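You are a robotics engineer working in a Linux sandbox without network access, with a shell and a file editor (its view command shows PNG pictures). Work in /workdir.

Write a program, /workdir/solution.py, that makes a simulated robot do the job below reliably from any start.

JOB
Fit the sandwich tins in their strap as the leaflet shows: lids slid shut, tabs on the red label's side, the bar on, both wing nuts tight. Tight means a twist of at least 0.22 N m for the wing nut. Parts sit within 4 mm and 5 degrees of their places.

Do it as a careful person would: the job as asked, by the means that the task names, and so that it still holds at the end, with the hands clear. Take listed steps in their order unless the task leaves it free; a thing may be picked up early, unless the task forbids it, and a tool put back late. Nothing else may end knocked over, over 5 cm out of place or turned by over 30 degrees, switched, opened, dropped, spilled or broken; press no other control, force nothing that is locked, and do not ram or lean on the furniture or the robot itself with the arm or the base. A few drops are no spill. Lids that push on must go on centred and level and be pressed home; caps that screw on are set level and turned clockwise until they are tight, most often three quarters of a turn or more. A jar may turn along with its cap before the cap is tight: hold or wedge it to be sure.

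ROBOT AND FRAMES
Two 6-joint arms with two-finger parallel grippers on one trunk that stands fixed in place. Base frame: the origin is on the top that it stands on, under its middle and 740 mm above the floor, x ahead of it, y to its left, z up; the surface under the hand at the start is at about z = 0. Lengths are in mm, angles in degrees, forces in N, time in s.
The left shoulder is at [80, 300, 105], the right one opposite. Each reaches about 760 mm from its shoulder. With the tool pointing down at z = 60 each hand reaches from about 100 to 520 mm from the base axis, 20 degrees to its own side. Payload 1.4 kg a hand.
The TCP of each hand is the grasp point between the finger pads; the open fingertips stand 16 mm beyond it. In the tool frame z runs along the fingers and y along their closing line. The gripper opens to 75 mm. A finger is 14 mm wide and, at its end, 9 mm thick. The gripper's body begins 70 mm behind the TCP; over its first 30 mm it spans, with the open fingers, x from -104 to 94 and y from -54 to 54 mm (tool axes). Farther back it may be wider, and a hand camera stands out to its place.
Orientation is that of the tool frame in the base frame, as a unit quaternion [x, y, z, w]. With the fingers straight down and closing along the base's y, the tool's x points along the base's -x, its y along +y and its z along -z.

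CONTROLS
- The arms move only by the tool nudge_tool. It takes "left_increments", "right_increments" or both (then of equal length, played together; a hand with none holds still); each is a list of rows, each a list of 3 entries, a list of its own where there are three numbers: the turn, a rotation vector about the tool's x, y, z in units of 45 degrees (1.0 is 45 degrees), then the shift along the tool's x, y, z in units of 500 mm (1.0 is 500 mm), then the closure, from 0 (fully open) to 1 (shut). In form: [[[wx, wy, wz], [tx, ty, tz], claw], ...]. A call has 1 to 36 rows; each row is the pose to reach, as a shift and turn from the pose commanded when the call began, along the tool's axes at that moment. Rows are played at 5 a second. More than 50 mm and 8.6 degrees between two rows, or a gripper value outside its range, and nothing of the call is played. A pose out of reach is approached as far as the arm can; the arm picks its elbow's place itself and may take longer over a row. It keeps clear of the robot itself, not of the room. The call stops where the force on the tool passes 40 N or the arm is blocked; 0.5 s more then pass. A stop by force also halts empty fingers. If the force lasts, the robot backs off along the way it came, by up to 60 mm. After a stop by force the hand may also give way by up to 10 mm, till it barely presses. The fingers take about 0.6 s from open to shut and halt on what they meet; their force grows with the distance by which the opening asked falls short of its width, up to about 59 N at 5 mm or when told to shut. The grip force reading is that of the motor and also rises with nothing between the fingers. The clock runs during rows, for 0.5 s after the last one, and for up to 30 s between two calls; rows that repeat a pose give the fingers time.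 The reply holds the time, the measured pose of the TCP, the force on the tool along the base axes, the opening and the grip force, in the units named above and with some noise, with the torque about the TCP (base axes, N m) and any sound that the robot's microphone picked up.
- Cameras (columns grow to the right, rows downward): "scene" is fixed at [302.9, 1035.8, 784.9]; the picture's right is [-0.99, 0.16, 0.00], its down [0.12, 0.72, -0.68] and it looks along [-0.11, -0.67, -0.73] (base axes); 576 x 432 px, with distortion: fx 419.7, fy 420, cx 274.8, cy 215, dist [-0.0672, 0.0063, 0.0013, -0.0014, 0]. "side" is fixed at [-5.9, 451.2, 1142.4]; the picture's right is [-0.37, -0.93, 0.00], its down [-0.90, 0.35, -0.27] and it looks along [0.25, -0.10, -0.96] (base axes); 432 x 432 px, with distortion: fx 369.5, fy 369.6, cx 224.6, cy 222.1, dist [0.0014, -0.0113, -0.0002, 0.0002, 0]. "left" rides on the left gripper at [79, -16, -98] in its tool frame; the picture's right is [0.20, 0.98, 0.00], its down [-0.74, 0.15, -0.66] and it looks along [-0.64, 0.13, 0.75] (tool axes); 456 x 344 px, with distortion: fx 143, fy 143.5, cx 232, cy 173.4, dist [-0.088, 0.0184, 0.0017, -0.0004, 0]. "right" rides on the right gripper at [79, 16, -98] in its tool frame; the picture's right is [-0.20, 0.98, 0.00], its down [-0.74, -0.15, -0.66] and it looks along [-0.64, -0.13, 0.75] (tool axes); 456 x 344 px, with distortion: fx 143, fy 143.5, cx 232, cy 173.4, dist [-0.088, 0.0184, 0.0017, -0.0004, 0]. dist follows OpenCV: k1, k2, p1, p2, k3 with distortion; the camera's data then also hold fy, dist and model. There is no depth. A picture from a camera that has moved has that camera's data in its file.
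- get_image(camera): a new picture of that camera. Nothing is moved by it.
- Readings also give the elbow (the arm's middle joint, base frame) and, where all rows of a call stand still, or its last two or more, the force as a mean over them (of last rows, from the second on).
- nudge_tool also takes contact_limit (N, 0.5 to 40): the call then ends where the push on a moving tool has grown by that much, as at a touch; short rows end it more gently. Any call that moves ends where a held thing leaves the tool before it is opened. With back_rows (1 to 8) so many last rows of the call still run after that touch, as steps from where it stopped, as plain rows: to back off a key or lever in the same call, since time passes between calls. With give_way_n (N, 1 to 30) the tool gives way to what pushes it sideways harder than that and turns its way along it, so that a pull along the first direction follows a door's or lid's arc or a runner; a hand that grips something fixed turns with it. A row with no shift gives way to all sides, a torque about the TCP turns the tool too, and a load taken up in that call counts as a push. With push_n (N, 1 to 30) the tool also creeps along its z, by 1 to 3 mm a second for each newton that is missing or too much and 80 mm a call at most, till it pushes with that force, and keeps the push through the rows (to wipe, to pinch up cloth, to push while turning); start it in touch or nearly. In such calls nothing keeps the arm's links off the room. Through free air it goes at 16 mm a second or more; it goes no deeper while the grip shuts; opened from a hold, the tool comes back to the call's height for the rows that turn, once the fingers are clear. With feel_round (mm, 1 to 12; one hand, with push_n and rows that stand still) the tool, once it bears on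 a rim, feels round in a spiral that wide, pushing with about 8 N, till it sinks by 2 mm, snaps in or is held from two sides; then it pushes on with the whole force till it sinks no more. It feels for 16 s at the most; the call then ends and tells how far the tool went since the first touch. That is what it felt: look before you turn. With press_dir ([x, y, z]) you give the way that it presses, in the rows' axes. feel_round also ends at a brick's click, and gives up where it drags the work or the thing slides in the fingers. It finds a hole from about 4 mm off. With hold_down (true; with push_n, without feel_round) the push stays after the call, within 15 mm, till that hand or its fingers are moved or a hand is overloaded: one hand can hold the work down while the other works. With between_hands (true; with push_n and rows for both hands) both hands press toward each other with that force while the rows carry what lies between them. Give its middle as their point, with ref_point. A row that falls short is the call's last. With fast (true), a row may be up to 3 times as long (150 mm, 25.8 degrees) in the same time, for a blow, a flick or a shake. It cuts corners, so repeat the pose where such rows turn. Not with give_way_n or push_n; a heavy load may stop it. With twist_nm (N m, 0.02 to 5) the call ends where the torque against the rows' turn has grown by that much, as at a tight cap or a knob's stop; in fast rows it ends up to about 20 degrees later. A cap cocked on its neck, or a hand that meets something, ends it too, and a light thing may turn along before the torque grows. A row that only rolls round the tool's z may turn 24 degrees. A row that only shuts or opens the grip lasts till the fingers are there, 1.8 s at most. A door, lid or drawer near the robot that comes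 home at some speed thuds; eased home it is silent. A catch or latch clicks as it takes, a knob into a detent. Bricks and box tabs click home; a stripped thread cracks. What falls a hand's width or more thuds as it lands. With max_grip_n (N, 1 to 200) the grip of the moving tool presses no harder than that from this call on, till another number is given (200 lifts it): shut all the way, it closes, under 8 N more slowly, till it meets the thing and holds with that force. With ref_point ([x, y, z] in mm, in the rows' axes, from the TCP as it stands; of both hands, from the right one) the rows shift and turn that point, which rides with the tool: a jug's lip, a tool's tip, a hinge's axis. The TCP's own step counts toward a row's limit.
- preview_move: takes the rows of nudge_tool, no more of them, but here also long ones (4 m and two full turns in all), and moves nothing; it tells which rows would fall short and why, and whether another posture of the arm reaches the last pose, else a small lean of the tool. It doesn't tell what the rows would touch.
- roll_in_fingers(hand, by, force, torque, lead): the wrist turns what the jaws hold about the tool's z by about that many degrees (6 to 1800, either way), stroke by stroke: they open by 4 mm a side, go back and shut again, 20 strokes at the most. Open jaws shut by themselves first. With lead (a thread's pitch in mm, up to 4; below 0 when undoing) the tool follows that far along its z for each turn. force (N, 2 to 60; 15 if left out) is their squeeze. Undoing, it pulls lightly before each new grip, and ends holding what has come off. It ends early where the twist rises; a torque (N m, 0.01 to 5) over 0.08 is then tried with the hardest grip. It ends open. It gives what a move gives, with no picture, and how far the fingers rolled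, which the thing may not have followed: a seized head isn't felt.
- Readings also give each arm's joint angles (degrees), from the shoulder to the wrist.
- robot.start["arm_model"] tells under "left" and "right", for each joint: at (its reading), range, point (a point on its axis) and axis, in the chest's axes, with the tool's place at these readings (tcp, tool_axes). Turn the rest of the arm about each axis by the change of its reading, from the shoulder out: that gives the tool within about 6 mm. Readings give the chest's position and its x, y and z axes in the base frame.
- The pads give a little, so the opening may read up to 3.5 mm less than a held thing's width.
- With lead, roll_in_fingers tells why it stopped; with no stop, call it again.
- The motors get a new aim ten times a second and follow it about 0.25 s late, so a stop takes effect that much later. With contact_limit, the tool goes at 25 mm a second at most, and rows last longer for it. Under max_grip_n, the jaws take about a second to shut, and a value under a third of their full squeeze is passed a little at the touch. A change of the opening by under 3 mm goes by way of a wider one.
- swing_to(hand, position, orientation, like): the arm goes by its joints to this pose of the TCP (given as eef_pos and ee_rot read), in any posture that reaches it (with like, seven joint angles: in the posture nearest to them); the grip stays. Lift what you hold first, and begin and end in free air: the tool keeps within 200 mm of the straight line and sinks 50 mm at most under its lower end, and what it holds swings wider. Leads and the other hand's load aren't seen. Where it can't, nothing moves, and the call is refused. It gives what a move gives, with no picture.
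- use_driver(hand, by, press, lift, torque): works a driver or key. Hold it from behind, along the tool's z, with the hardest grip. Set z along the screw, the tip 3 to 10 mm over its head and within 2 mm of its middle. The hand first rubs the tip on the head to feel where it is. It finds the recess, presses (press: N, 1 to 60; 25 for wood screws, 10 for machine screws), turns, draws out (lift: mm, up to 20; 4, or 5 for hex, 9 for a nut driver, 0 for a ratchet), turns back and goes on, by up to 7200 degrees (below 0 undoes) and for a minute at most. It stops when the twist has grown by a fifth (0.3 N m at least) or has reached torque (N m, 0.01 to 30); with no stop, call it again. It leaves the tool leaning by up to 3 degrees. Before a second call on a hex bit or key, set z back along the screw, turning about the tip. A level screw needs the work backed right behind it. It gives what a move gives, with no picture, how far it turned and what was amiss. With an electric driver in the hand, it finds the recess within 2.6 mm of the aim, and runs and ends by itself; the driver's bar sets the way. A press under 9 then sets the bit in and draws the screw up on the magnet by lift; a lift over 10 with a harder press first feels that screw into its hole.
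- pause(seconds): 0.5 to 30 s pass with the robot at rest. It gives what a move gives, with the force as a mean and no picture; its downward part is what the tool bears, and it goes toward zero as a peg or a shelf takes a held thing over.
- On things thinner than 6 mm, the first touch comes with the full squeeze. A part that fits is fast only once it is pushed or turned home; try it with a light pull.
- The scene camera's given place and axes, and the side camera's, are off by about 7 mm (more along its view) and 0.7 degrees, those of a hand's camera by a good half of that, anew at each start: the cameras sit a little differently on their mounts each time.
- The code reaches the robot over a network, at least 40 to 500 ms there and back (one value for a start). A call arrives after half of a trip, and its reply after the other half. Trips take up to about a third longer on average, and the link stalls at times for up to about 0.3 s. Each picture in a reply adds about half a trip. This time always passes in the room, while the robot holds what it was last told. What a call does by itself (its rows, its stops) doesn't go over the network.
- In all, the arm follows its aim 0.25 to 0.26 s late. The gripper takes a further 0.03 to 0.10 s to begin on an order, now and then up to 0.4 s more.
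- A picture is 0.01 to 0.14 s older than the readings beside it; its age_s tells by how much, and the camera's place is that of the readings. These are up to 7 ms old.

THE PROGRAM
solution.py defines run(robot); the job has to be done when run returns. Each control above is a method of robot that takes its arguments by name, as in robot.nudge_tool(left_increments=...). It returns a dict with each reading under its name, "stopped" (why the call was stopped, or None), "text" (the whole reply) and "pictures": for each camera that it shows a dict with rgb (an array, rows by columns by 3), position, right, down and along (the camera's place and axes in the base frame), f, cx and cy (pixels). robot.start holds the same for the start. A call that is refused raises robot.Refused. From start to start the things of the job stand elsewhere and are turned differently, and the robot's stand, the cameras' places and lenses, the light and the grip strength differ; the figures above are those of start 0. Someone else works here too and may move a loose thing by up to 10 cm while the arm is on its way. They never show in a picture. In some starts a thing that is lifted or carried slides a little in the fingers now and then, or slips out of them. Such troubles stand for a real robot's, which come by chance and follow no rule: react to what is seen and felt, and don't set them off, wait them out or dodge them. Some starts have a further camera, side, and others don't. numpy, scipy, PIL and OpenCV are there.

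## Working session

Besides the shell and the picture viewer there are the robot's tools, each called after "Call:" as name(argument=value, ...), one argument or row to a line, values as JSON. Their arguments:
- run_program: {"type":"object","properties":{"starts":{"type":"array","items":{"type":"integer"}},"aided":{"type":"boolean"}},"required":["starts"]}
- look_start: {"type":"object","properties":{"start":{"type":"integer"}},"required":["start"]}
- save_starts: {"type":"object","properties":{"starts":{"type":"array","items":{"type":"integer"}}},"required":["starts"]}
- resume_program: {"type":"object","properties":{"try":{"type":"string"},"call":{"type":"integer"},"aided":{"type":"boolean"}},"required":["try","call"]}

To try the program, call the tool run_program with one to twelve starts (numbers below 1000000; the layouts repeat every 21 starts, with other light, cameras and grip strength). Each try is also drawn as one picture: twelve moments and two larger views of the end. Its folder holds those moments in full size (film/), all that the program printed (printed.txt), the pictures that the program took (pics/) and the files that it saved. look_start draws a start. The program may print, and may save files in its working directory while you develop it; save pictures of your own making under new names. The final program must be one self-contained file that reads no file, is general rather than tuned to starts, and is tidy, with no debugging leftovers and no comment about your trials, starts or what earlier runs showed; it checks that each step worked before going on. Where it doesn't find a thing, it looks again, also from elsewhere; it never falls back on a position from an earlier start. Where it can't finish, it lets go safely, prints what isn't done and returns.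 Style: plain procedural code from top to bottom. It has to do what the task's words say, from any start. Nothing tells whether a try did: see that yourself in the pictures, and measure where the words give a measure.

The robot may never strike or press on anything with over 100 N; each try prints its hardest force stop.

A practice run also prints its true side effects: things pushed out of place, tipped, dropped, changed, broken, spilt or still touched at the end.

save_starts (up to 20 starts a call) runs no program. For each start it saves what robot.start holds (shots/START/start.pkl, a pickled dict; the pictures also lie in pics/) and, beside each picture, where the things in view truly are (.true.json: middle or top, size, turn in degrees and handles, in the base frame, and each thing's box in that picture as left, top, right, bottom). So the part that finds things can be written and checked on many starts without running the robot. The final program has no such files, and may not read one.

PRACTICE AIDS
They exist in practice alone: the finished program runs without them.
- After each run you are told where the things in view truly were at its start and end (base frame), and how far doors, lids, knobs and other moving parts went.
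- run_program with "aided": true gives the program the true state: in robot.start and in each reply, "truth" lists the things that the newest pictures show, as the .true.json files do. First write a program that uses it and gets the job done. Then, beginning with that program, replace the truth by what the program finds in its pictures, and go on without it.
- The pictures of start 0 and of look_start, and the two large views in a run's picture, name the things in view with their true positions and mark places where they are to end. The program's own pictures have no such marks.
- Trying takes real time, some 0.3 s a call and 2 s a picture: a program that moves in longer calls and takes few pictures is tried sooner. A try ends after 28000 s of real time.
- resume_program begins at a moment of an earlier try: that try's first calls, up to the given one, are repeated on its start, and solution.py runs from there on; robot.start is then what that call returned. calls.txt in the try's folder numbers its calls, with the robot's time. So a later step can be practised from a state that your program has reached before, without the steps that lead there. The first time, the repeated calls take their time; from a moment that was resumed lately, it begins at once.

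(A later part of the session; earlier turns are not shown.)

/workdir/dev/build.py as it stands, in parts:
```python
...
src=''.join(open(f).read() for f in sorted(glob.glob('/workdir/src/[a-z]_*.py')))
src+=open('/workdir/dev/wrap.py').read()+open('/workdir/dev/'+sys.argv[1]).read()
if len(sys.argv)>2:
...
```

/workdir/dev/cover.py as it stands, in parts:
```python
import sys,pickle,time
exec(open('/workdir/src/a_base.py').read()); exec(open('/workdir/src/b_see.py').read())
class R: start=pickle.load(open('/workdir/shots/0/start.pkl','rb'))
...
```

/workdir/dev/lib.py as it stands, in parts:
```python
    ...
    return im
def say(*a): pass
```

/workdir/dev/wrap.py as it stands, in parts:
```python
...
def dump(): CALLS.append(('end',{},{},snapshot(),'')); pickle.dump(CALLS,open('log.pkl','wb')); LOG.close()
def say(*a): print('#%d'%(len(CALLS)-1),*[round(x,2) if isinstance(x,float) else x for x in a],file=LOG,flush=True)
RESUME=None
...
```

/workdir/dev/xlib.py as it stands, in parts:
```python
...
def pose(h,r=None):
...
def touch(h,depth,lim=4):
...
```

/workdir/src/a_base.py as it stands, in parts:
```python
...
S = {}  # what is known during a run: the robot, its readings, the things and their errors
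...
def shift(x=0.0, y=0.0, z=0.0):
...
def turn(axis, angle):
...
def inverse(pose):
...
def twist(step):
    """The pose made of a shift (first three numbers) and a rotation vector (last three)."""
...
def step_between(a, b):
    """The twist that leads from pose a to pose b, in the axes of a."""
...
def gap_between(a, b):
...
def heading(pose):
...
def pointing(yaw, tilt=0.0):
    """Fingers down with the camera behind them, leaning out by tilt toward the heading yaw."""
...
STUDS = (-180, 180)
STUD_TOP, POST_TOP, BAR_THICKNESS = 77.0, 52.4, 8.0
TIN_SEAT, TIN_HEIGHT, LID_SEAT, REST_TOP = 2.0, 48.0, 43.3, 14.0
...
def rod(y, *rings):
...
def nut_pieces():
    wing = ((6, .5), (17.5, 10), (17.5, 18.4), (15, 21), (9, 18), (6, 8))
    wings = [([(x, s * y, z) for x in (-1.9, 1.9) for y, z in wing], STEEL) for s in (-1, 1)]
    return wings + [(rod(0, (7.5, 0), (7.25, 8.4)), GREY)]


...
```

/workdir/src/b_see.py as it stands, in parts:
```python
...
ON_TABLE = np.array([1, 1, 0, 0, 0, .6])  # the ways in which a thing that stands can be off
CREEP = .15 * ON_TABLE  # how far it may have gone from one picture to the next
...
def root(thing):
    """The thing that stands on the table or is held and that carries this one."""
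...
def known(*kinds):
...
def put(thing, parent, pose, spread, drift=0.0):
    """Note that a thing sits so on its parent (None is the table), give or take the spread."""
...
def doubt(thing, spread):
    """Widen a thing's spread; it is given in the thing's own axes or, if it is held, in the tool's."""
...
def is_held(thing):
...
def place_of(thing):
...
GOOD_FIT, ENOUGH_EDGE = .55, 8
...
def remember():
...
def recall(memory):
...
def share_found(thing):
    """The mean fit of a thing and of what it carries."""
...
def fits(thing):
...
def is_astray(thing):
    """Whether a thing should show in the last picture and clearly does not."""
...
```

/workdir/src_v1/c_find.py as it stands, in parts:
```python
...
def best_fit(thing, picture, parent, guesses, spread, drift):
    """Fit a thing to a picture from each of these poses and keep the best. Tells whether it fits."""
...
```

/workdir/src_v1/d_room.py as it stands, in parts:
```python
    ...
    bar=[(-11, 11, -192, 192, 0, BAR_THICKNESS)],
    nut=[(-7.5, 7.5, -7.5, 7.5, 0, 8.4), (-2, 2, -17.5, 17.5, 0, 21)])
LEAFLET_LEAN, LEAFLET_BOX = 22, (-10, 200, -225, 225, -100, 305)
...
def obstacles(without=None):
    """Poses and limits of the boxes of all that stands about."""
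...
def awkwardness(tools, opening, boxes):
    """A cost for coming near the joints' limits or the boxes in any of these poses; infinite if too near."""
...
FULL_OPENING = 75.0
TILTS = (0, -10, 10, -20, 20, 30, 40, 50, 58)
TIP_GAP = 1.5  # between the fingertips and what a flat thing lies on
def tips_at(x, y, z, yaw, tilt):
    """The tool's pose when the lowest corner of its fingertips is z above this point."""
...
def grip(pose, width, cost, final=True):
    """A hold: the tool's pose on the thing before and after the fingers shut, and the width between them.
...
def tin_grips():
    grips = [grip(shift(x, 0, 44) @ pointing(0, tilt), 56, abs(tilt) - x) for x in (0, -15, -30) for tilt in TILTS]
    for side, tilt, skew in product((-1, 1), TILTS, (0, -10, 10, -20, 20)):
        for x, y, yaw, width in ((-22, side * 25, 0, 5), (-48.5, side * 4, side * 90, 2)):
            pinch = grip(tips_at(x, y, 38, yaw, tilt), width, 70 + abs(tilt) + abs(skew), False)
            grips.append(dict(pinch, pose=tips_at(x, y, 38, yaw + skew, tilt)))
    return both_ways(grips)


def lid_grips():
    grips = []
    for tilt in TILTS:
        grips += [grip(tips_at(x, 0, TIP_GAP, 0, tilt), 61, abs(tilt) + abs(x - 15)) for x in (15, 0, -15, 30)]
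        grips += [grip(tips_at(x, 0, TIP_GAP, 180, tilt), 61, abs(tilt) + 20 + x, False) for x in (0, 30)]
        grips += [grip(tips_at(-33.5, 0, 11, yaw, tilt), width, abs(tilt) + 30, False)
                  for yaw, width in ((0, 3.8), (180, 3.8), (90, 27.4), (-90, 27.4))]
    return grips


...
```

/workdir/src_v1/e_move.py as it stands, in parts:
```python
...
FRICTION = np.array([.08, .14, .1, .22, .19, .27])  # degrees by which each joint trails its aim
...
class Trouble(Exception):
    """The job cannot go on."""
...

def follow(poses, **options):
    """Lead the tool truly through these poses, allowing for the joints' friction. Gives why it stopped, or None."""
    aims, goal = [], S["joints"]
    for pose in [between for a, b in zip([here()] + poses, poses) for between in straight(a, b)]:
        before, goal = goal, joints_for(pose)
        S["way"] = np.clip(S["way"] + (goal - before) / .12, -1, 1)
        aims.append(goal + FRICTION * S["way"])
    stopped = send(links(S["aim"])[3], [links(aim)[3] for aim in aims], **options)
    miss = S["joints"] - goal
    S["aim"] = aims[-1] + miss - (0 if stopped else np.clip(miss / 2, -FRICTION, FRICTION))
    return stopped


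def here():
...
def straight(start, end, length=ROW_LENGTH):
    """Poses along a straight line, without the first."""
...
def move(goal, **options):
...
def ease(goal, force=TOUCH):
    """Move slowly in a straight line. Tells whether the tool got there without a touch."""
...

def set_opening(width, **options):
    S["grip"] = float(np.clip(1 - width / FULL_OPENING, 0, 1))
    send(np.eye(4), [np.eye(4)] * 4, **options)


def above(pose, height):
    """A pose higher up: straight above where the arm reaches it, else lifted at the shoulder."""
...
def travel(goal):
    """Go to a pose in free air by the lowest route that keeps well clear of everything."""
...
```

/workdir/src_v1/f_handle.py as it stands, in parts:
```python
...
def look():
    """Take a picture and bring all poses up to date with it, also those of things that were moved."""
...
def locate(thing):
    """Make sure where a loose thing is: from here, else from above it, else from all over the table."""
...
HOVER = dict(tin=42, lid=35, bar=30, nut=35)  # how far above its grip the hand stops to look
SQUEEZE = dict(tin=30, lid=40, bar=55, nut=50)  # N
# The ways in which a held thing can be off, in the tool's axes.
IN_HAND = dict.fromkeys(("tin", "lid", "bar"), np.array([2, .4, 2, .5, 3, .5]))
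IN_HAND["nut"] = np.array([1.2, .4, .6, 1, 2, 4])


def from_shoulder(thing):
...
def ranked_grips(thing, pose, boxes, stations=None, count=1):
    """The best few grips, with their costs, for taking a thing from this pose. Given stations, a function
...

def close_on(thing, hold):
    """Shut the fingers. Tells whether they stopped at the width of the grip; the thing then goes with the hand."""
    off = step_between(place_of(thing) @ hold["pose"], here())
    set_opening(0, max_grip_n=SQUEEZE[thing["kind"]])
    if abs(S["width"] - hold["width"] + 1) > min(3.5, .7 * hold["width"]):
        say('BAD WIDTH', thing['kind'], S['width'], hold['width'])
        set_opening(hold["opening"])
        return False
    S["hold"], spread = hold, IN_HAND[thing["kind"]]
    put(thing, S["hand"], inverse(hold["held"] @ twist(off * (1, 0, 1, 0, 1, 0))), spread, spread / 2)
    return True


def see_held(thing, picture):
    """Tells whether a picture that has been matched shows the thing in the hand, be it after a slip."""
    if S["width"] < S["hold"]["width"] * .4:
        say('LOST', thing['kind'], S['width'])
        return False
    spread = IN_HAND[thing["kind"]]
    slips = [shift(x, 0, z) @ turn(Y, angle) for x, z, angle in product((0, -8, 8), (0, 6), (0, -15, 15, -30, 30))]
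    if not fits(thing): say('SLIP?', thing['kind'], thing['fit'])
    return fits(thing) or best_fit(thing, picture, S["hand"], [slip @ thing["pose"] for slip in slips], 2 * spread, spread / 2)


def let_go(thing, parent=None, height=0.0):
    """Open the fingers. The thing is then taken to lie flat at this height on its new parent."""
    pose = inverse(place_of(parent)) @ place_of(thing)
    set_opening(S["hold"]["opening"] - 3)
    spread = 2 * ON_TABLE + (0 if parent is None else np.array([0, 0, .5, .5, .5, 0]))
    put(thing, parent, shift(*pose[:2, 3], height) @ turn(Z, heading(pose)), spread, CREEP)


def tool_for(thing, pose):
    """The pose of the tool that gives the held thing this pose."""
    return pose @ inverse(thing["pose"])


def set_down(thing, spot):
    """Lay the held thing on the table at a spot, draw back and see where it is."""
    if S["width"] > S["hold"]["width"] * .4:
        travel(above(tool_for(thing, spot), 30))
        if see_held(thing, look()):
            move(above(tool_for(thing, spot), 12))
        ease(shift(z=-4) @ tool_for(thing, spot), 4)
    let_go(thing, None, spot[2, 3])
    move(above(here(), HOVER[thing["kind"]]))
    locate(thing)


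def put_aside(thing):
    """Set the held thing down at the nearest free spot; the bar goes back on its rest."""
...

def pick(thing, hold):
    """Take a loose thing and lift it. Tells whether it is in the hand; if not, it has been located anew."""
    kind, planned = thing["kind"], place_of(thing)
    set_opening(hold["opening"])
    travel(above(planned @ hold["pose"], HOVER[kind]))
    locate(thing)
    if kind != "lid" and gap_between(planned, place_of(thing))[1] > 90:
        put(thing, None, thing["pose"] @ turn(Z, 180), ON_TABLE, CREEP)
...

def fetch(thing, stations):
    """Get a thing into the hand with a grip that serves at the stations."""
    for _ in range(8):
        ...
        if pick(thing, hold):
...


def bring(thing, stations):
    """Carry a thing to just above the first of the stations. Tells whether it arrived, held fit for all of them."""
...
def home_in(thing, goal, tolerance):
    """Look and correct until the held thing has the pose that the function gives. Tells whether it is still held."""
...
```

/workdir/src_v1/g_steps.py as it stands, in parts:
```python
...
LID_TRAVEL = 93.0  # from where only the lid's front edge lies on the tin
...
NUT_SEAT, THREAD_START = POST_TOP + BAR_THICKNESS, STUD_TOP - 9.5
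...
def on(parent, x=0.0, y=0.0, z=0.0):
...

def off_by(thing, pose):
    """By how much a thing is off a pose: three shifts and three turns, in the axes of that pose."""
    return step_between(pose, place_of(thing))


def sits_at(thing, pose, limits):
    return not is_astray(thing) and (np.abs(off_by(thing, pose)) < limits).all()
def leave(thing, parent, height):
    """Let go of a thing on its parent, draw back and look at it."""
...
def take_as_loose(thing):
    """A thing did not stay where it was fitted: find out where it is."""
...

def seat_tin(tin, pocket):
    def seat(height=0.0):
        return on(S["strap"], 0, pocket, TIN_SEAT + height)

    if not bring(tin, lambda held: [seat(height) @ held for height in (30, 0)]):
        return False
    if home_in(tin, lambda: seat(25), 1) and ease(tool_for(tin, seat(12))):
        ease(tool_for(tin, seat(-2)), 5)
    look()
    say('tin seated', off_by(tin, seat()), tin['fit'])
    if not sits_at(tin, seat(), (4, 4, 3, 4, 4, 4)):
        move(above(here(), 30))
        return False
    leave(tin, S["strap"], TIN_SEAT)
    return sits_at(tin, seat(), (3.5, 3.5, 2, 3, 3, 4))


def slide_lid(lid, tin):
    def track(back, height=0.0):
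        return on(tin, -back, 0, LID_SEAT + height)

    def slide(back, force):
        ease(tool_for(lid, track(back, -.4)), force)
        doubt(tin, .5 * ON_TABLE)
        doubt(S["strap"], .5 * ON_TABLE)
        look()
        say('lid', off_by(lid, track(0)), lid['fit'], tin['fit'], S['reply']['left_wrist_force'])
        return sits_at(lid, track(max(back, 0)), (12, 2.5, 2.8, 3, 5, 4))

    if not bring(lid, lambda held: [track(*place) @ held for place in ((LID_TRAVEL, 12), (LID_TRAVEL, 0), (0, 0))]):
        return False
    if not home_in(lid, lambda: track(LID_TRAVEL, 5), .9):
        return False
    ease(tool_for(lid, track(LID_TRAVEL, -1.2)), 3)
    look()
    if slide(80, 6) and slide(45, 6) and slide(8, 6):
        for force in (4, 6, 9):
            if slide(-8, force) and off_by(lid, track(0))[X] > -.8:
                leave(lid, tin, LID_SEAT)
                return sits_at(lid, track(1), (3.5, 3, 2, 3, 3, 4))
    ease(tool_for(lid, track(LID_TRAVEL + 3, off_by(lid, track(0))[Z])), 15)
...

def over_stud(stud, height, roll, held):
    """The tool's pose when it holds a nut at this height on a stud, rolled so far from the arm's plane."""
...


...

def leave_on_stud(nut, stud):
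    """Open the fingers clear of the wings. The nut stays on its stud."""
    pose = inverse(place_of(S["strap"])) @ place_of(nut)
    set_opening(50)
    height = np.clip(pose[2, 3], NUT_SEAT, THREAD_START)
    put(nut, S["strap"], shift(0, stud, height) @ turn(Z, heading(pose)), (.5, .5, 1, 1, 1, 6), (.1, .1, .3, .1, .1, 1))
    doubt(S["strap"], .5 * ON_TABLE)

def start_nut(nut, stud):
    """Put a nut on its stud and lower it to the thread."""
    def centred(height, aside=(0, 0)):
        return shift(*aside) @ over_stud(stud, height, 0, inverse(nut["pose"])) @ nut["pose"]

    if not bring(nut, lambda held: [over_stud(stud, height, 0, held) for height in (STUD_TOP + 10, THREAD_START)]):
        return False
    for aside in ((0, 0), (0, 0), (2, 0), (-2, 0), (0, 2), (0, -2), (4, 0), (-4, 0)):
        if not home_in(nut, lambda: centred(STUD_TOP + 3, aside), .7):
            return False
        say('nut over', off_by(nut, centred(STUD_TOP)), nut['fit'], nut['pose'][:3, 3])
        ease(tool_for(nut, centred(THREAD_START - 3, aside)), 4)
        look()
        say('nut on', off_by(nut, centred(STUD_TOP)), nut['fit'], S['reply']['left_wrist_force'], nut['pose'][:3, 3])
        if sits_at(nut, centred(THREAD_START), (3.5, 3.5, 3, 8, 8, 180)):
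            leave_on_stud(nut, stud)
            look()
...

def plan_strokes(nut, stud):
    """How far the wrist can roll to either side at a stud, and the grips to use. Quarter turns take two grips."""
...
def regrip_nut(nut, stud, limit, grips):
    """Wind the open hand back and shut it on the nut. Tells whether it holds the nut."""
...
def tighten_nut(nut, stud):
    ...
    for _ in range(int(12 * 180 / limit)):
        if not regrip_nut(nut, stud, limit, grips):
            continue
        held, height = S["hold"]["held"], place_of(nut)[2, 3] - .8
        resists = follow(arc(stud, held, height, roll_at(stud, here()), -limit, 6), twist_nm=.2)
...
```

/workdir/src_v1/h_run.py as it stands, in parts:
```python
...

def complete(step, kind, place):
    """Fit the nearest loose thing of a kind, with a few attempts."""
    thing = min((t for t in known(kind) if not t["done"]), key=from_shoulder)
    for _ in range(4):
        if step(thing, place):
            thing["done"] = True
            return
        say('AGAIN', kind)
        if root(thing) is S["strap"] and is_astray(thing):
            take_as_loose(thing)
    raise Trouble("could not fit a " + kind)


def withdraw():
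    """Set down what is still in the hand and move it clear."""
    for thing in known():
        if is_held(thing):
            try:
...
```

```bash
cd /workdir/runs && for s in 0 3 8 11 13; do echo == $s; grep -E "^#[0-9]+ (lid|left lid|AGAIN|plan lid)" 014_start$s/log.txt | cut -c1-110 | head -42; done
```

```text
== 0
#142 plan lid 363 [(0, 61, 0, False)]
#170 lid [-81.    0.    0.8  -0.2   0.2   0. ] 0.83 0.87 [-1.8, -0.2, -0.6]
#172 lid [-44.4   0.3   0.5  -0.1  -0.    0.2] 0.8 0.87 [-0.9, 0.3, -0.6]
#174 lid [-10.7   0.6   0.8   0.1   0.7  -0.2] 0.79 0.78 [-2.8, 0.0, 0.0]
#176 lid [ 0.4  0.6  1.7  0.4  1.8 -0.3] 0.79 None [-4.1, -0.5, 0.3]
#179 left lid [-0.1  0.6 43.5 -0.1  0.  -0.2] 0.82
#179 plan lid 470 [(10, 61, 10, False)]
#207 lid [-79.5   0.2   0.2  -0.2   0.2  -0.2] 0.76 0.86 [-0.2, 0.7, 0.0]
#209 lid [-46.1  -0.7   0.1   0.1  -0.1  -0.1] 0.79 0.86 [-1.1, 0.9, -0.7]
#211 lid [-8.7 -0.   0.4  0.3  0.1  0.2] 0.83 None [-0.8, 0.3, -1.6]
#213 lid [ 0.7  0.3  0.6 -0.4  0.8 -0.1] 0.83 None [2.1, -0.2, 4.0]
#216 left lid [ 0.3  0.3 43.4 -0.  -0.1 -0.1] 0.84
#216 plan lid 485 [(10, 61, 10, False)]
#244 lid [-81.   -0.5   0.2   0.1   0.4  -0.3] 0.71 0.85 [-1.0, -0.5, -1.5]
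#246 lid [-45.5   0.3  -0.5   0.1   0.4   0.2] 0.73 0.86 [-1.8, -1.4, 0.1]
#248 lid [-11.1   0.5   0.3  -0.1  -0.5  -0.1] 0.82 0.79 [-1.0, 0.0, -0.5]
#250 lid [-0.3  0.1  0.8 -0.2  0.7 -0.1] 0.82 None [1.3, -0.1, 0.8]
#253 left lid [-0.9  0.3 43.4 -0.1 -0.2 -0.2] 0.84
#253 plan lid 583 [(79, 61, 40, True)]
#273 plan lid 443 [(0, 61, 0, False)]
#296 lid [-81.4   0.6   0.8   0.   -0.2   0.1] 0.83 0.86 [-2.4, -0.1, 0.4]
#298 lid [-48.7  -0.    1.    0.   -0.6   0.2] 0.83 0.84 [-2.0, -0.3, 0.4]
#300 lid [-9.6 -0.9  1.7 -0.2  0.2 -0.1] 0.83 0.83 [-2.5, -0.3, 3.1]
#302 lid [-0.1 -0.6  2.5 -0.4  1.  -0.1] 0.82 None [-4.3, -0.1, 2.1]
#305 left lid [-0.3 -0.5 43.6 -0.3 -0.  -0.2] 0.82
#451 AGAIN nut
== 3
#128 plan lid 342 [(0, 61, 0, False)]
#156 lid [-81.5  -0.3   0.5   0.   -0.1  -0.3] 0.79 0.85 [-1.8, 1.3, -0.1]
#158 lid [-47.9   0.2   1.    0.   -0.   -0. ] 0.82 0.83 [-2.3, 0.3, 1.7]
#160 lid [-10.5   1.    0.9   0.1   0.2  -0.1] 0.78 0.81 [-2.3, 1.3, 0.7]
#162 lid [1.2 0.2 1.7 0.2 1.  0. ] 0.81 None [-4.0, 0.9, 1.3]
#165 left lid [ 1.   0.1 43.5  0.  -0.2 -0. ] 0.79
#165 plan lid 436 [(0, 61, 0, False)]
#188 lid [-79.7  -0.    0.2  -0.   -0.2  -0.3] 0.81 0.87 [-1.3, -0.5, -0.7]
#190 lid [-46.2  -0.7   0.   -0.   -0.4   0.1] 0.83 0.86 [-1.4, 0.2, 0.4]
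#192 lid [-8.9  0.4  0.6  0.   0.6  0.2] 0.81 0.82 [-2.3, 0.8, -0.3]
#194 lid [ 1.9  0.6  1.   0.   1.  -0.2] 0.81 None [-2.9, 0.1, -1.4]
#197 left lid [ 1.5  0.5 43.3 -0.  -0.  -0.2] 0.83
#197 plan lid 448 [(0, 61, 0, False)]
#220 lid [-80.5   0.3   0.1  -0.3  -0.4   0.2] 0.83 0.87 [-0.7, 0.0, -0.7]
#222 lid [-44.7  -0.6   0.4  -0.3  -0.   -0.1] 0.83 0.87 [-2.0, 0.8, 0.3]
#224 lid [-10.5  -0.6   0.9  -0.3   0.7  -0.1] 0.81 0.82 [-0.5, 0.0, 1.0]
#226 lid [ 1.9 -0.5  1.2 -0.3  1.4  0.1] 0.81 None [-3.1, 0.8, 1.0]
#229 left lid [ 0.4 -0.6 43.5 -0.1 -0.3 -0.2] 0.79
#229 plan lid 530 [(30, 61, 30, False)]
#241 plan lid 533 [(30, 61, 30, False)]
#264 lid [-81.5   0.   -0.2  -0.5   0.    0. ] 0.6 0.86 [-1.1, 0.5, -1.3]
#266 lid [-47.8  -0.6  -0.6  -0.3   0.4   0.1] 0.59 0.86 [-2.1, 0.6, -1.4]
#268 lid [-15.5  -0.8   0.2   0.   -1.   -0.1] 0.81 0.79 [-2.2, 1.2, 1.1]
#270 lid [-1.  -0.8  0.5  0.1  0.2 -0. ] 0.78 0.82 [1.8, 0.4, -1.8]
#272 lid [-1.  -0.7  0.4  0.2 -0.2  0.1] 0.79 0.79 [1.7, 0.4, -0.3]
#274 lid [-1.6 -0.7  0.  -0.1 -0.1  0.1] 0.78 0.82 [1.9, 0.9, 1.6]
#276 AGAIN lid
#286 lid [-81.   -0.2  -1.1  -0.2   0.3   0.1] 0.61 0.86 [-1.5, 0.2, 0.2]
#288 lid [-47.7  -0.6  -0.2  -0.2   0.3  -0.1] 0.61 0.84 [-1.0, 0.2, -1.6]
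#290 lid [-14.1  -0.8  -0.    0.   -0.6   0.3] 0.8 0.8 [-1.9, 0.5, 2.6]
#292 lid [-3.1 -0.5  0.2  0.  -0.3  0.2] 0.78 0.86 [0.5, -0.3, 1.2]
#294 lid [-1.8 -0.6  0.2 -0.  -0.1  0. ] 0.77 0.82 [1.5, 0.8, 0.3]
#296 lid [-2.1 -0.7  0.1 -0.  -0.1  0.1] 0.79 0.81 [1.3, 0.8, 0.7]
#298 AGAIN lid
#308 lid [-80.9   0.1  -1.2  -0.1  -0.1   0.3] 0.6 0.85 [-0.7, 0.0, -1.3]
#310 lid [-47.5  -0.6  -0.5  -0.3  -0.3   0.3] 0.6 0.86 [-1.7, 0.1, -0.1]
#312 lid [-13.6  -0.9  -0.   -0.   -0.5   0.3] 0.79 0.74 [-2.7, 0.2, 2.6]
#314 lid [-2.5 -0.8  0.1 -0.1 -0.2 -0. ] 0.78 0.84 [2.2, 0.7, 0.3]
#316 lid [-2.3 -1.   0.3 -0.  -0.3 -0.2] 0.79 0.82 [1.6, 0.6, -0.7]
#318 lid [-1.6 -0.9 -0.  -0.1 -0.1 -0.2] 0.79 0.81 [1.0, -0.1, 2.8]
#320 AGAIN lid
#330 lid [-80.9  -0.   -1.3  -0.4  -0.3   0.2] 0.62 0.85 [-1.8, -0.4, 0.2]
== 8
#142 plan lid 340 [(0, 61, 0, False)]
#165 lid [-83.8  -0.3   1.3   0.    0.3  -0.3] 0.82 0.85 [-2.5, -0.4, 2.0]
#167 lid [-46.4  -0.7   1.3   0.    0.1  -0.1] 0.83 0.86 [-2.1, 0.5, 0.8]
#169 lid [-12.5   0.5   0.4  -0.1  -0.7  -0. ] 0.81 0.76 [0.6, -1.4, 5.6]
#171 lid [-8.1  0.7  0.6 -0.1 -0.9  0.4] 0.82 0.37 [2.9, -1.7, 5.3]
#173 lid [-0.1  0.3  1.7  0.1  1.5 -0. ] 0.83 None [-3.8, 0.9, 3.0]
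#176 left lid [-0.9  0.1 43.4  0.  -0.  -0. ] 0.76
#176 plan lid 467 [(0, 61, 0, False)]
#204 lid [-82.8  -0.8   1.4   0.2   0.3  -0.5] 0.82 0.86 [-2.4, -0.5, 3.1]
#206 lid [-50.2  -1.2   0.9  -0.1  -0.4   0. ] 0.83 0.86 [-2.8, -0.6, 2.4]
#208 lid [-6.4 -0.3  0.2 -0.2  0.2  0.2] 0.8 0.82 [-2.1, 0.0, 1.1]
#210 lid [ 1.8 -0.2  0.9 -0.1  1.3 -0.2] 0.8 None [-4.4, -0.8, 0.3]
#213 left lid [ 1.  -0.2 43.3 -0.   0.1 -0.3] 0.78
#213 plan lid 523 [(22, 61, 20, False)]
#240 lid [-81.4   0.2  -0.5  -0.1   0.3   0.2] 0.68 0.86 [-1.5, 0.3, -1.7]
#242 lid [-45.9  -0.4   0.   -0.    0.4   0.5] 0.65 0.66 [-1.1, -0.8, -2.5]
#244 lid [-12.7  -0.5   0.2  -0.1  -0.3   0.2] 0.8 None [-2.8, -0.1, -0.4]
#246 lid [-0.4  0.5  0.5 -0.1 -0.  -0.3] 0.82 0.67 [1.2, -0.3, 1.6]
#249 left lid [-0.3  0.6 43.4 -0.2 -0.1 -0.3] 0.8
#249 plan lid 545 [(40, 61, 40, False)]
#277 lid [-80.6   0.2  -1.1  -0.1  -0.7  -0.2] 0.58 0.86 [-2.0, -0.9, -0.1]
#279 lid [-78.8   1.4  -1.4   0.   -0.5   0.4] 0.54 0.86 [2.0, 0.1, -0.6]
#281 AGAIN lid
#295 lid [-84.1  -1.   -0.8  -0.3  -0.2   0.2] 0.57 0.86 [0.4, 0.2, 1.0]
#297 lid [-84.8  -1.2  -1.5  -0.4  -1.6   0.5] 0.58 0.86 [0.0, -0.5, 0.0]
#299 AGAIN lid
#311 lid [-86.8  -0.6  -0.9  -0.4  -1.8   0.4] 0.6 0.87 [0.6, 0.4, 0.7]
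#313 lid [-86.1  -1.7  -1.8  -0.4  -3.1   0.3] 0.59 0.86 [1.7, 0.1, -0.2]
#315 AGAIN lid
#327 lid [-79.8   1.5  -0.4   0.2  -0.3   0.4] 0.61 0.85 [-3.6, 0.4, 3.3]
#329 lid [-81.1   0.9  -2.7   0.4  -5.3   0.7] 0.57 0.86 [2.1, 0.8, -0.3]
#331 AGAIN lid
== 11
#97 AGAIN tin
#193 plan lid 259 [(0, 61, 0, False)]
#216 lid [-85.9   0.2   1.5  -0.    1.3  -0.2] 0.77 0.81 [-2.5, 1.0, 2.3]
#218 lid [-47.4   0.3  -0.5  -0.1  -0.8   0.2] 0.79 0.82 [-2.3, 0.9, -0.1]
#220 lid [-6.   0.8  0.1 -0.  -0.4 -0.1] 0.77 None [-1.6, 0.7, 0.5]
#222 lid [0.5 0.5 0.8 0.1 1.  0.2] 0.78 None [1.5, -1.7, 3.7]
#225 left lid [-0.   0.5 43.6  0.  -0.   0.2] 0.82
== 13
#144 AGAIN tin
#220 plan lid 280 [(0, 61, 0, False)]
#245 lid [-85.4  -1.6   2.1  -0.    1.4   0.2] 0.76 0.84 [-1.5, 3.6, 2.2]
#247 lid [-47.5   0.1   0.3  -0.   -0.1   0.1] 0.79 0.83 [-1.1, 2.0, 2.0]
#249 lid [-7.2 -0.1  0.5 -0.2 -0.1 -0.3] 0.75 None [-2.0, 1.7, 0.2]
#251 lid [ 0.8  1.   1.9 -0.2  1.2 -0.2] 0.77 None [-3.1, 3.0, -0.1]
#254 left lid [-0.   0.9 43.6 -0.   0.1 -0.2] 0.76
#254 plan lid 351 [(30, 61, 25, False)]
#279 lid [-81.4  -0.    0.7  -0.2   0.4   0.1] 0.78 0.84 [-2.1, 0.6, -1.1]
#281 lid [-45.6  -0.5   1.2   0.1   0.4  -0.2] 0.77 0.83 [-2.6, 2.0, -0.9]
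#283 lid [-10.   -0.9   1.3  -0.2   0.8  -0.1] 0.77 0.71 [-0.1, 0.7, 0.9]
#285 lid [ 0.9 -1.4  1.2  0.3  0.8  0.1] 0.76 None [3.1, -1.0, 4.8]
#288 left lid [ 0.7 -1.5 43.8  0.   0.2 -0. ] 0.81
#288 plan lid 443 [(10, 61, 10, False)]
#316 lid [-82.1  -0.4  -0.2  -0.3  -0.3   0.2] 0.75 0.84 [-0.8, 0.8, 1.3]
#318 lid [-41.8   0.    0.4  -0.2  -0.1  -0.1] 0.79 0.85 [-2.3, 1.6, -0.1]
#320 lid [-12.5  -1.3   1.1   0.    0.4   0.2] 0.82 None [-3.2, 1.9, 0.7]
#322 lid [-0.1 -1.4  1.9 -0.2  1.7  0.3] 0.82 None [0.3, -0.4, 1.7]
#325 left lid [-1.3 -1.3 43.9 -0.2 -0.2  0.2] 0.8
#325 plan lid 515 [(40, 61, 40, False)]
#353 lid [-82.7  -0.   -0.7   0.4  -1.3   0. ] 0.72 0.83 [-1.8, 0.7, -0.5]
#355 lid [-44.1   0.6   1.2  -0.   -0.4   0.4] 0.78 0.84 [-3.3, 0.6, -2.1]
#357 lid [-6.4  0.1  1.6 -0.2 -0.1 -0. ] 0.83 None [-2.8, 0.8, 0.4]
#359 lid [-0.8 -1.   1.1 -0.3 -0.2 -0.1] 0.83 None [-4.0, 1.4, 2.5]
#362 left lid [-0.5 -1.  43.9 -0.1 -0.  -0.3] 0.79
#541 AGAIN nut
#649 AGAIN nut
#757 AGAIN nut
```

```bash
cd /workdir && echo "" > dev/y4.py && python - <<'EOF'
import re
def sub(f,a,b,n=1):
    s=open('src/'+f).read(); assert s.count(a)>=1,(f,a); 
    if n==1: assert s.count(a)==1,(f,a,s.count(a))
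    open('src/'+f,'w').write(s.replace(a,b))
sub('a_base.py','rod(0, (7.5, 0), (7.25, 8.4))','rod(0, (7.5, 0), (6.8, 10))')
sub('d_room.py','(-7.5, 7.5, -7.5, 7.5, 0, 8.4)','(-7.5, 7.5, -7.5, 7.5, 0, 10)')
sub('d_room.py','((-22, side * 25, 0, 5), (-48.5, side * 4, side * 90, 2))','((-22, side * 25, 0, 6.5), (-48.5, side * 4, side * 90, 3.2))')
sub('d_room.py','''    for tilt in TILTS:
        grips += [grip(tips_at(x, 0, TIP_GAP, 0, tilt), 61, abs(tilt) + abs(x - 15)) for x in (15, 0, -15, 30)]
        grips += [grip(tips_at(x, 0, TIP_GAP, 180, tilt), 61, abs(tilt) + 20 + x, False) for x in (0, 30)]
''','''    for tilt in TILTS + (-30, -15, -5):
        grips += [grip(tips_at(x, 0, TIP_GAP, 0, tilt), 61, abs(tilt) + abs(x - 15)) for x in (15, 0, -15, 30)]
        grips += [grip(tips_at(x, 0, TIP_GAP, yaw, tilt), 61, abs(tilt) + 20 + abs(x), False)
                  for x, yaw in ((0, 180), (30, 180), (-30, 180), (-30, 0))]
''')
sub('e_move.py','''def follow(poses, **options):
    """Lead the tool truly through these poses, allowing for the joints' friction. Gives why it stopped, or None."""
''','''def follow(poses, in_touch=False, **options):
    """Lead the tool truly through these poses, allowing for the joints' friction. Gives why it stopped, or None.
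    What the tool falls short by is made up for in the next move, unless it is in touch."""
''')
sub('e_move.py','''    S["aim"] = aims[-1] + miss - (0 if stopped else np.clip(miss / 2, -FRICTION, FRICTION))
''','''    S["aim"] = aims[-1] + (miss if stopped else 0 if in_touch else miss - np.clip(miss / 2, -FRICTION, FRICTION))
''')
sub('e_move.py','''def set_opening(''','''def press(goal, force):
    """Move slowly toward a pose that may lie beyond what the tool can get to."""
    follow(straight(here(), goal, 4), in_touch=True, contact_limit=force)


def set_opening(''')
sub('f_handle.py','''# The ways in which a held thing can be off, in the tool's axes.
IN_HAND = dict.fromkeys(("tin", "lid", "bar"), np.array([2, .4, 2, .5, 3, .5]))
IN_HAND["nut"] = np.array([1.2, .4, .6, 1, 2, 4])
''','''# How far a thing can be off, in the tool's axes, once the fingers have shut on it and after a slip.
IN_HAND = dict(tin=(1, .3, 1, .4, 1, .5), lid=(1, .3, 1, .4, 1, .5), bar=(.7, .3, .7, .4, .3, .3),
               nut=(.8, .3, .6, 1, 1.5, 3))
SLIPPED = dict(tin=(4, .4, 4, .5, 5, .5), lid=(4, .4, 3, .5, 5, .5), bar=(3, .3, 2, .4, 3, .3),
               nut=(2, .3, 2, 1, 4, 3))
SLIPS = [shift(x, 0, z) @ turn(Y, angle) for x, z, angle in product((0, -8, 8), (0, 6), (0, -15, 15, -30, 30))]
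''')
s=open('src/f_handle.py').read()
a=s.index('def close_on'); b=s.index('def let_go')
s=s[:a]+'''def close_on(thing, hold):
    """Shut the fingers. Tells whether they stopped at the width of the grip; the thing then goes with the hand."""
    set_opening(0, max_grip_n=SQUEEZE[thing["kind"]])
    S["hold"] = hold
    if abs(S["width"] - hold["width"] + 1) > min(3.5, .7 * hold["width"]):
        say('BAD WIDTH', thing['kind'], S['width'], hold['width'])
        if is_empty():
            thing["fit"] = 0.0
        set_opening(hold["opening"])
        return False
    off, spread = step_between(place_of(thing) @ hold["pose"], here()), np.array(IN_HAND[thing["kind"]])
    put(thing, S["hand"], inverse(hold["held"] @ twist(off * (1, 0, 1, 0, 1, 0))), spread, .3 * spread)
    return True


def is_empty():
    return S["width"] < .4 * S["hold"]["width"]


def see_held(thing):
    """Look. Tells whether the thing is still in the hand. A slip is believed if it fits clearly better."""
    picture, small = look(), thing["kind"] == "nut"
    if is_empty():
        say('LOST', thing['kind'], S['width'])
        return False
    steady, share, was = remember(), share_found(thing), thing["pose"]
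    guesses = [was] if small or fits(thing) else [slip @ was for slip in SLIPS]
    slipped = best_fit(thing, picture, S["hand"], guesses, SLIPPED[thing["kind"]], thing["drift"])
    if share_found(thing) > share + .035 or share < GOOD_FIT: say('SLIP?', thing['kind'], share, share_found(thing), step_between(inverse(was), inverse(thing['pose'])))
    if not slipped or share_found(thing) < share + (.1 if small else .05):
        recall(steady)
    return not is_astray(thing)


'''+s[b:]
s=s.replace('''    if S["width"] > S["hold"]["width"] * .4:
        travel(above(tool_for(thing, spot), 30))
        if see_held(thing, look()):
            move(above(tool_for(thing, spot), 12))
        ease(shift(z=-4) @ tool_for(thing, spot), 4)
''','''    if not is_empty():
        travel(above(tool_for(thing, spot), 30))
        if see_held(thing):
            move(above(tool_for(thing, spot), 12))
        press(shift(z=-3) @ tool_for(thing, spot), 7)
''')
a=s.index('def pick('); b=s.index('def fetch')
s=s[:a]+'''def grasp(thing, hold):
    """Shut the fingers on a thing. Tells whether they hold it; if not, it has been located anew."""
    kind, planned = thing["kind"], place_of(thing)
    set_opening(hold["opening"])
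    travel(above(planned @ hold["pose"], HOVER[kind]))
    locate(thing)
    if kind != "lid" and gap_between(planned, place_of(thing))[1] > 90:
        put(thing, None, thing["pose"] @ turn(Z, 180), ON_TABLE, CREEP)
    distance, angle = gap_between(planned, place_of(thing))
    if distance > 10 or angle > 10 or gap_between(here(), planned @ hold["pose"])[0] > HOVER[kind] + 20:
        say('replan', kind, distance, angle)
        return False
    move(above(place_of(thing) @ hold["pose"], HOVER[kind] - 8))
    planned = place_of(thing)
    for height in (HOVER[kind] - 18, 6, 0, 0, 0):
        touched = not ease(above(place_of(thing) @ hold["pose"], height))
        look()
        gone = is_astray(thing) or gap_between(planned, place_of(thing))[0] > 10
        miss = gap_between(place_of(thing) @ hold["pose"], here())[0]
        if touched or gone or miss < 2:
            break
    say('grip', kind, step_between(place_of(thing) @ hold["pose"], here()), thing['fit'], S['reply']['left_wrist_force'])
    if miss < 3.5 and not gone and close_on(thing, hold):
        return True
    move(above(here(), HOVER[kind]))
    locate(thing)
    return False


def pick(thing, hold):
    """Take a loose thing and lift it. Tells whether it is in the hand; if not, it has been located anew."""
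    if not grasp(thing, hold):
        return False
    x, y = place_of(thing)[:2, 3]
    spot = shift(x, y, REST_TOP * (thing["kind"] == "bar")) @ turn(Z, heading(place_of(thing)))
    before = thing["pose"]; say('closed')
    move(above(here(), 30))
    if see_held(thing):
        say('held', S['width'], step_between(inverse(before), inverse(thing['pose'])), thing['fit'])
        return True
    set_down(thing, spot)
    return False


'''.replace('''    before = thing["pose"]; say('closed')\n''','''    say(before := thing["pose"][0, 0] * 0 + thing["pose"], quiet=True)\n''')+s[b:]
s=s.replace('''    say(before := thing["pose"][0, 0] * 0 + thing["pose"], quiet=True)\n''','''    say(before := thing["pose"], quiet=True)\n''')
s=s.replace('see_held(thing, look())','see_held(thing)')
s+='''

def rub(thing, goal, radius):
    """Move the held thing in a spiral about a goal, pressing lightly on what it rests on, so that it can drop in."""
    centre = shift(z=off_by(thing, goal)[Z] - 2.5) @ tool_for(thing, goal)
    angles = np.arange(30, 750, 30)
    spiral = [shift(*turn(Z, angle)[:2, 0] * radius * min(angle / 360, 1)) @ centre for angle in angles]
    follow(spiral + [centre], in_touch=True, contact_limit=14)


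def lower(thing, goal):
    """Lower the held thing to the pose that the function gives. Tells whether it got down there."""
    for radius in (0, 2, 3.5):
        if radius:
            rub(thing, goal(), radius)
        press(shift(z=-2) @ tool_for(thing, goal()), 7)
        doubt(S["strap"], .5 * ON_TABLE)
        held = see_held(thing)
        say('lower', thing['kind'], radius, off_by(thing, goal()), thing['fit'], S['reply']['left_wrist_force'])
        if not held or off_by(thing, goal())[Z] < 2.5:
            return held
    return False
'''
s=s.replace('''def tool_for(thing, pose):''','''def off_by(thing, pose):
    """By how much a thing is off a pose: three shifts and three turns, in the axes of that pose."""
    return step_between(pose, place_of(thing))


def tool_for(thing, pose):''')
open('src/f_handle.py','w').write(s)

s=open('src/g_steps.py').read()
s=s.replace('''def off_by(thing, pose):
    """By how much a thing is off a pose: three shifts and three turns, in the axes of that pose."""
    return step_between(pose, place_of(thing))


''','')
a=s.index('def seat_tin'); b=s.index('def over_stud')
s=s[:a]+'''def seat_tin(tin, pocket):
    def seat(height=0.0):
        return on(S["strap"], 0, pocket, TIN_SEAT + height)

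    if not bring(tin, lambda held: [seat(height) @ held for height in (30, 0)]):
        return False
    if not (home_in(tin, lambda: seat(25), 1) and lower(tin, seat) and sits_at(tin, seat(), (4, 4, 3, 4, 4, 4))):
        move(above(here(), 30))
        return False
    leave(tin, S["strap"], TIN_SEAT)
    return sits_at(tin, seat(), (3.5, 3.5, 2, 3, 3, 4))


def lid_track(tin, back, height=0.0):
    return on(tin, -back, 0, LID_SEAT + height)


def slide(lid, tin, back, height, force, slack):
    """Slide the held lid along its track. Tells whether it is then in line, and within the slack of that place."""
    press(tool_for(lid, lid_track(tin, back, height)), force)
    doubt(tin, ON_TABLE)
    doubt(S["strap"], 1.5 * ON_TABLE)
    held = see_held(lid)
    say('lid', off_by(lid, lid_track(tin, 0)), lid['fit'], tin['fit'], S['reply']['left_wrist_force'])
    return held and sits_at(lid, lid_track(tin, max(back, 0)), (slack, 2.5, 2.8, 3, 5, 4))


def start_lid(lid, tin):
    """Press the lid's front edge on the tin's rim and slide its rails under the lips. Tells whether they went in."""
    places = (LID_TRAVEL, 12), (LID_TRAVEL, 0), (0, 0)
    if not bring(lid, lambda held: [lid_track(tin, *place) @ held for place in places]):
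        return False
    if not home_in(lid, lambda: lid_track(tin, LID_TRAVEL, 5), .9):
        return False
    return slide(lid, tin, LID_TRAVEL, -2.5, 10, 5) and slide(lid, tin, 76, -2.5, 8, 7)


def slide_lid(lid, tin):
    started = grasp(lid, S["hold"]) if lid["parent"] is tin else start_lid(lid, tin) and slide(lid, tin, 45, -1, 8, 25)
    if started and slide(lid, tin, 8, -1, 8, 25):
        for force, gap in ((6, .8), (8, 1.5), (10, 2.5)):
            if slide(lid, tin, -7, -1, force, 20) and off_by(lid, lid_track(tin, 0))[X] > -gap:
                leave(lid, tin, LID_SEAT)
                return sits_at(lid, lid_track(tin, 0), (3.5, 3, 2, 3, 3, 4))
    if is_held(lid):
        press(tool_for(lid, lid_track(tin, LID_TRAVEL + 3, off_by(lid, lid_track(tin, 0))[Z])), 15)
        move(above(here(), 15))
    return False


def gauge_bar(bar):
    """Look at the ends of the bar, which the hand camera cannot see once the bar is held."""
    set_opening(FULL_OPENING)
    for end in STUDS:
        if abs(off_by(bar, place_of(S["strap"]))[3 + Z]) > 90:
            put(bar, bar["parent"], bar["pose"] @ turn(Z, 180), 2 * ON_TABLE, CREEP)
        views = [on(bar, -45, end, 95) @ pointing(0, tilt) for tilt in (10, 20, 30, 40, 50)]
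        views = [view for view in views if awkwardness([view], FULL_OPENING, obstacles()) < 5]
        if views:
            travel(views[0])
            locate(bar)
            say('gauge', off_by(bar, place_of(S["strap"])), bar['fit'])
    if bar["parent"] is None:
        S["rests"].append(place_of(bar))


def lay_bar(bar, strap):
    def level(height):
        return on(strap, 0, 0, height)

    if not is_held(bar):
        gauge_bar(bar)
    if not bring(bar, lambda held: [level(height) @ held for height in (STUD_TOP + 10, POST_TOP)]):
        return False
    if home_in(bar, lambda: level(STUD_TOP + 4), .6) and lower(bar, lambda: level(STUD_TOP - 4)):
        rub(bar, level(STUD_TOP - 4), 2)
        if lower(bar, lambda: level(POST_TOP)) and sits_at(bar, level(POST_TOP), (4, 6, 3, 1.5, 4, 1.5)):
            leave(bar, strap, POST_TOP)
            return sits_at(bar, level(POST_TOP), (3.5, 7, 2, 1, 3, 1.5))
    move(tool_for(bar, level(STUD_TOP + 20)))
    return False


'''+s[b:]
a=s.index('def start_nut'); b=s.index('def plan_strokes')
s=s[:a]+'''def start_nut(nut, stud):
    """Put a nut on its stud and lower it to the thread."""
    def centred(height):
        return over_stud(stud, height, 0, inverse(nut["pose"])) @ nut["pose"]

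    if not bring(nut, lambda held: [over_stud(stud, height, 0, held) for height in (STUD_TOP + 10, THREAD_START)]):
        return False
    if (home_in(nut, lambda: centred(STUD_TOP + 3), .7) and lower(nut, lambda: centred(THREAD_START))
            and sits_at(nut, centred(THREAD_START), (3.5, 3.5, 3, 8, 8, 180))):
        leave_on_stud(nut, stud)
        return True
    move(tool_for(nut, centred(STUD_TOP + 10)))
    return False


'''+s[b:]
s=s.replace('''        if not regrip_nut(nut, stud, limit, grips):
            continue
''','''        if not any(regrip_nut(nut, stud, limit, grips) for _ in range(3)):
            break
''')
s=s.replace('''        leave_on_stud(nut, stud)
    return False


def fit_nut''','''        leave_on_stud(nut, stud)
    move(above(here(), HOVER["nut"]))
    return False


def fit_nut''')
open('src/g_steps.py','w').write(s)

s=open('src/h_run.py').read()
a=s.index('def complete'); b=s.index('def withdraw')
s=s[:a]+'''def complete(step, kind, place):
    """Fit the nearest loose thing of a kind that can be gripped. After two failed attempts it is taken anew."""
    thing = min((t for t in known(kind) if not t["done"]),
                key=lambda t: (not ranked_grips(t, place_of(t), obstacles(without=t)), from_shoulder(t)))
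    for attempt in range(6):
        if step(thing, place):
            thing["done"] = True
            return
        say('AGAIN', kind)
        if is_held(thing) and (attempt % 2 or is_empty()):
            put_aside(thing)
        elif root(thing) is S["strap"] and is_astray(thing):
            take_as_loose(thing)
    raise Trouble("could not fit a " + kind)


'''+s[b:]
open('src/h_run.py','w').write(s)
s=open('dev/wrap.py').read()
s=s.replace("def say(*a): print(","def say(*a,quiet=False): quiet or print(")
open('dev/wrap.py','w').write(s)
s=open('dev/lib.py').read().replace("def say(*a): pass","def say(*a,**k): pass"); open('dev/lib.py','w').write(s)
EOF
cat dev/t6.py | head -30; cat dev/t11.py
```

```text
from lib import *
from lay import layout
NAMES={'tin strap':'strap','sandwich tin':'tin','sliding lid':'lid','locking bar':'bar','wing nut':'nut','tin strap leaflet':'leaflet'}
def truths(s):
    return [(NAMES[t['name']],shift(*t['centre'][:2])@turn(Z,t['yaw']+90)@shift(-96*(t['name']=='tin strap leaflet'))) for t in layout(s%21) if t['name'] in NAMES]
if __name__=='__main__':
  for run in sys.argv[1:]:
    t0=time.time(); C=load(run); set_up(Fake(C,run)); P=[picture_at(C,run,i) for i,c in enumerate(C) if c[0]=='get_image']
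    for p in P[:3]: fit_shapes(p,[S['hand']])
    P=P[3:13]; find_strap(P)
    if S['strap']['pose'] is None: print(run,'no strap'); continue
    t1=time.time()
    for kind in list(COUNTS)[1:]: find([t for t in S['things'] if t['kind']==kind],P)
    t2=time.time(); F={id(t):[] for t in S['things']}
    for p in P:
        match(p)
        for t in known():
            if t['fit'] is not None: F[id(t)].append(round(t['fit']*100))
    print(run,S['arm'][[1,2,3,4,5,12,13,14]],np.array([t1-t0,t2-t1,time.time()-t2]).round(),end=' ')
    T=truths(int(run.split('start')[1])); G=[p for k,p in T if k=='strap'][0]@inverse(S['strap']['pose'])
    for t in S['things']:
        if t['pose'] is None: print('  ',t['kind'],'MISSING'); continue
        e=min((step_between(p,G@t['pose']) for k,p in T if k==t['kind']),key=lambda e:np.hypot(*e[:2]))
        print('%s %d/%d/%d'%(t['kind'][:2],np.hypot(*e[:2]),(e[5]+90)%180-90 if t['kind'] in('tin','bar','nut') else e[5],min(F[id(t)] or [0])),end=' ')
    print()
    mont([draw(p,None,1) for p in P[:9]],3)
    L=[colour_layer(P,c,z,WORK_AREA)[::-1,::-1] for c,z in(('wood',5),('plain',7),('light',0),('red',14),('brass',24),('blue',20))]
    mont([np.uint8(np.dstack([l]*3)*255) for l in L],3,'b')
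from t9 import *
for s in map(int,sys.argv[1:]):
    stage(s); line='%2d'%s; t0=time.time(); st=S['strap']
    for t,p in zip(known('tin'),POCKETS): put(t,st,shift(0,p,2),np.zeros(6))
    for t,p in zip(known('lid'),known('tin')): put(t,p,shift(z=LID_SEAT),np.zeros(6))
    bar=known('bar')[0]
    if abs(off_by(bar, place_of(st))[5])>90: bar['pose']=bar['pose']@turn(Z,180)
    try: line+=desc(bar,*plan_pick(bar,lambda h:[on(st,0,0,z)@h for z in(87,52)]))
    except Trouble: line+=' XXX'
    put(bar,st,shift(z=POST_TOP),np.zeros(6))
    for stud,t in zip(STUDS,sorted(known('nut'),key=rad)):
        try:
            line+=desc(t,*plan_pick(t,lambda h:[over_stud(stud,z,0,h) for z in(87,67)]))
            l,g=plan_strokes(t,stud); line+=' [%d %d]'%(l,g[0]['cost'])
        except Trouble as e: line+=' XXX '+str(e)
        put(t,st,shift(0,stud,60),np.zeros(6))
    print(line,'%.1f'%(time.time()-t0),flush=True)
T=over_stud(180,70,33,across_hub(20)['held']); print(roll_at(180,T),joints_for(T)); T=over_stud(180,70,0,across_wings(20)['held']); print(roll_at(180,T),joints_for(T))
```

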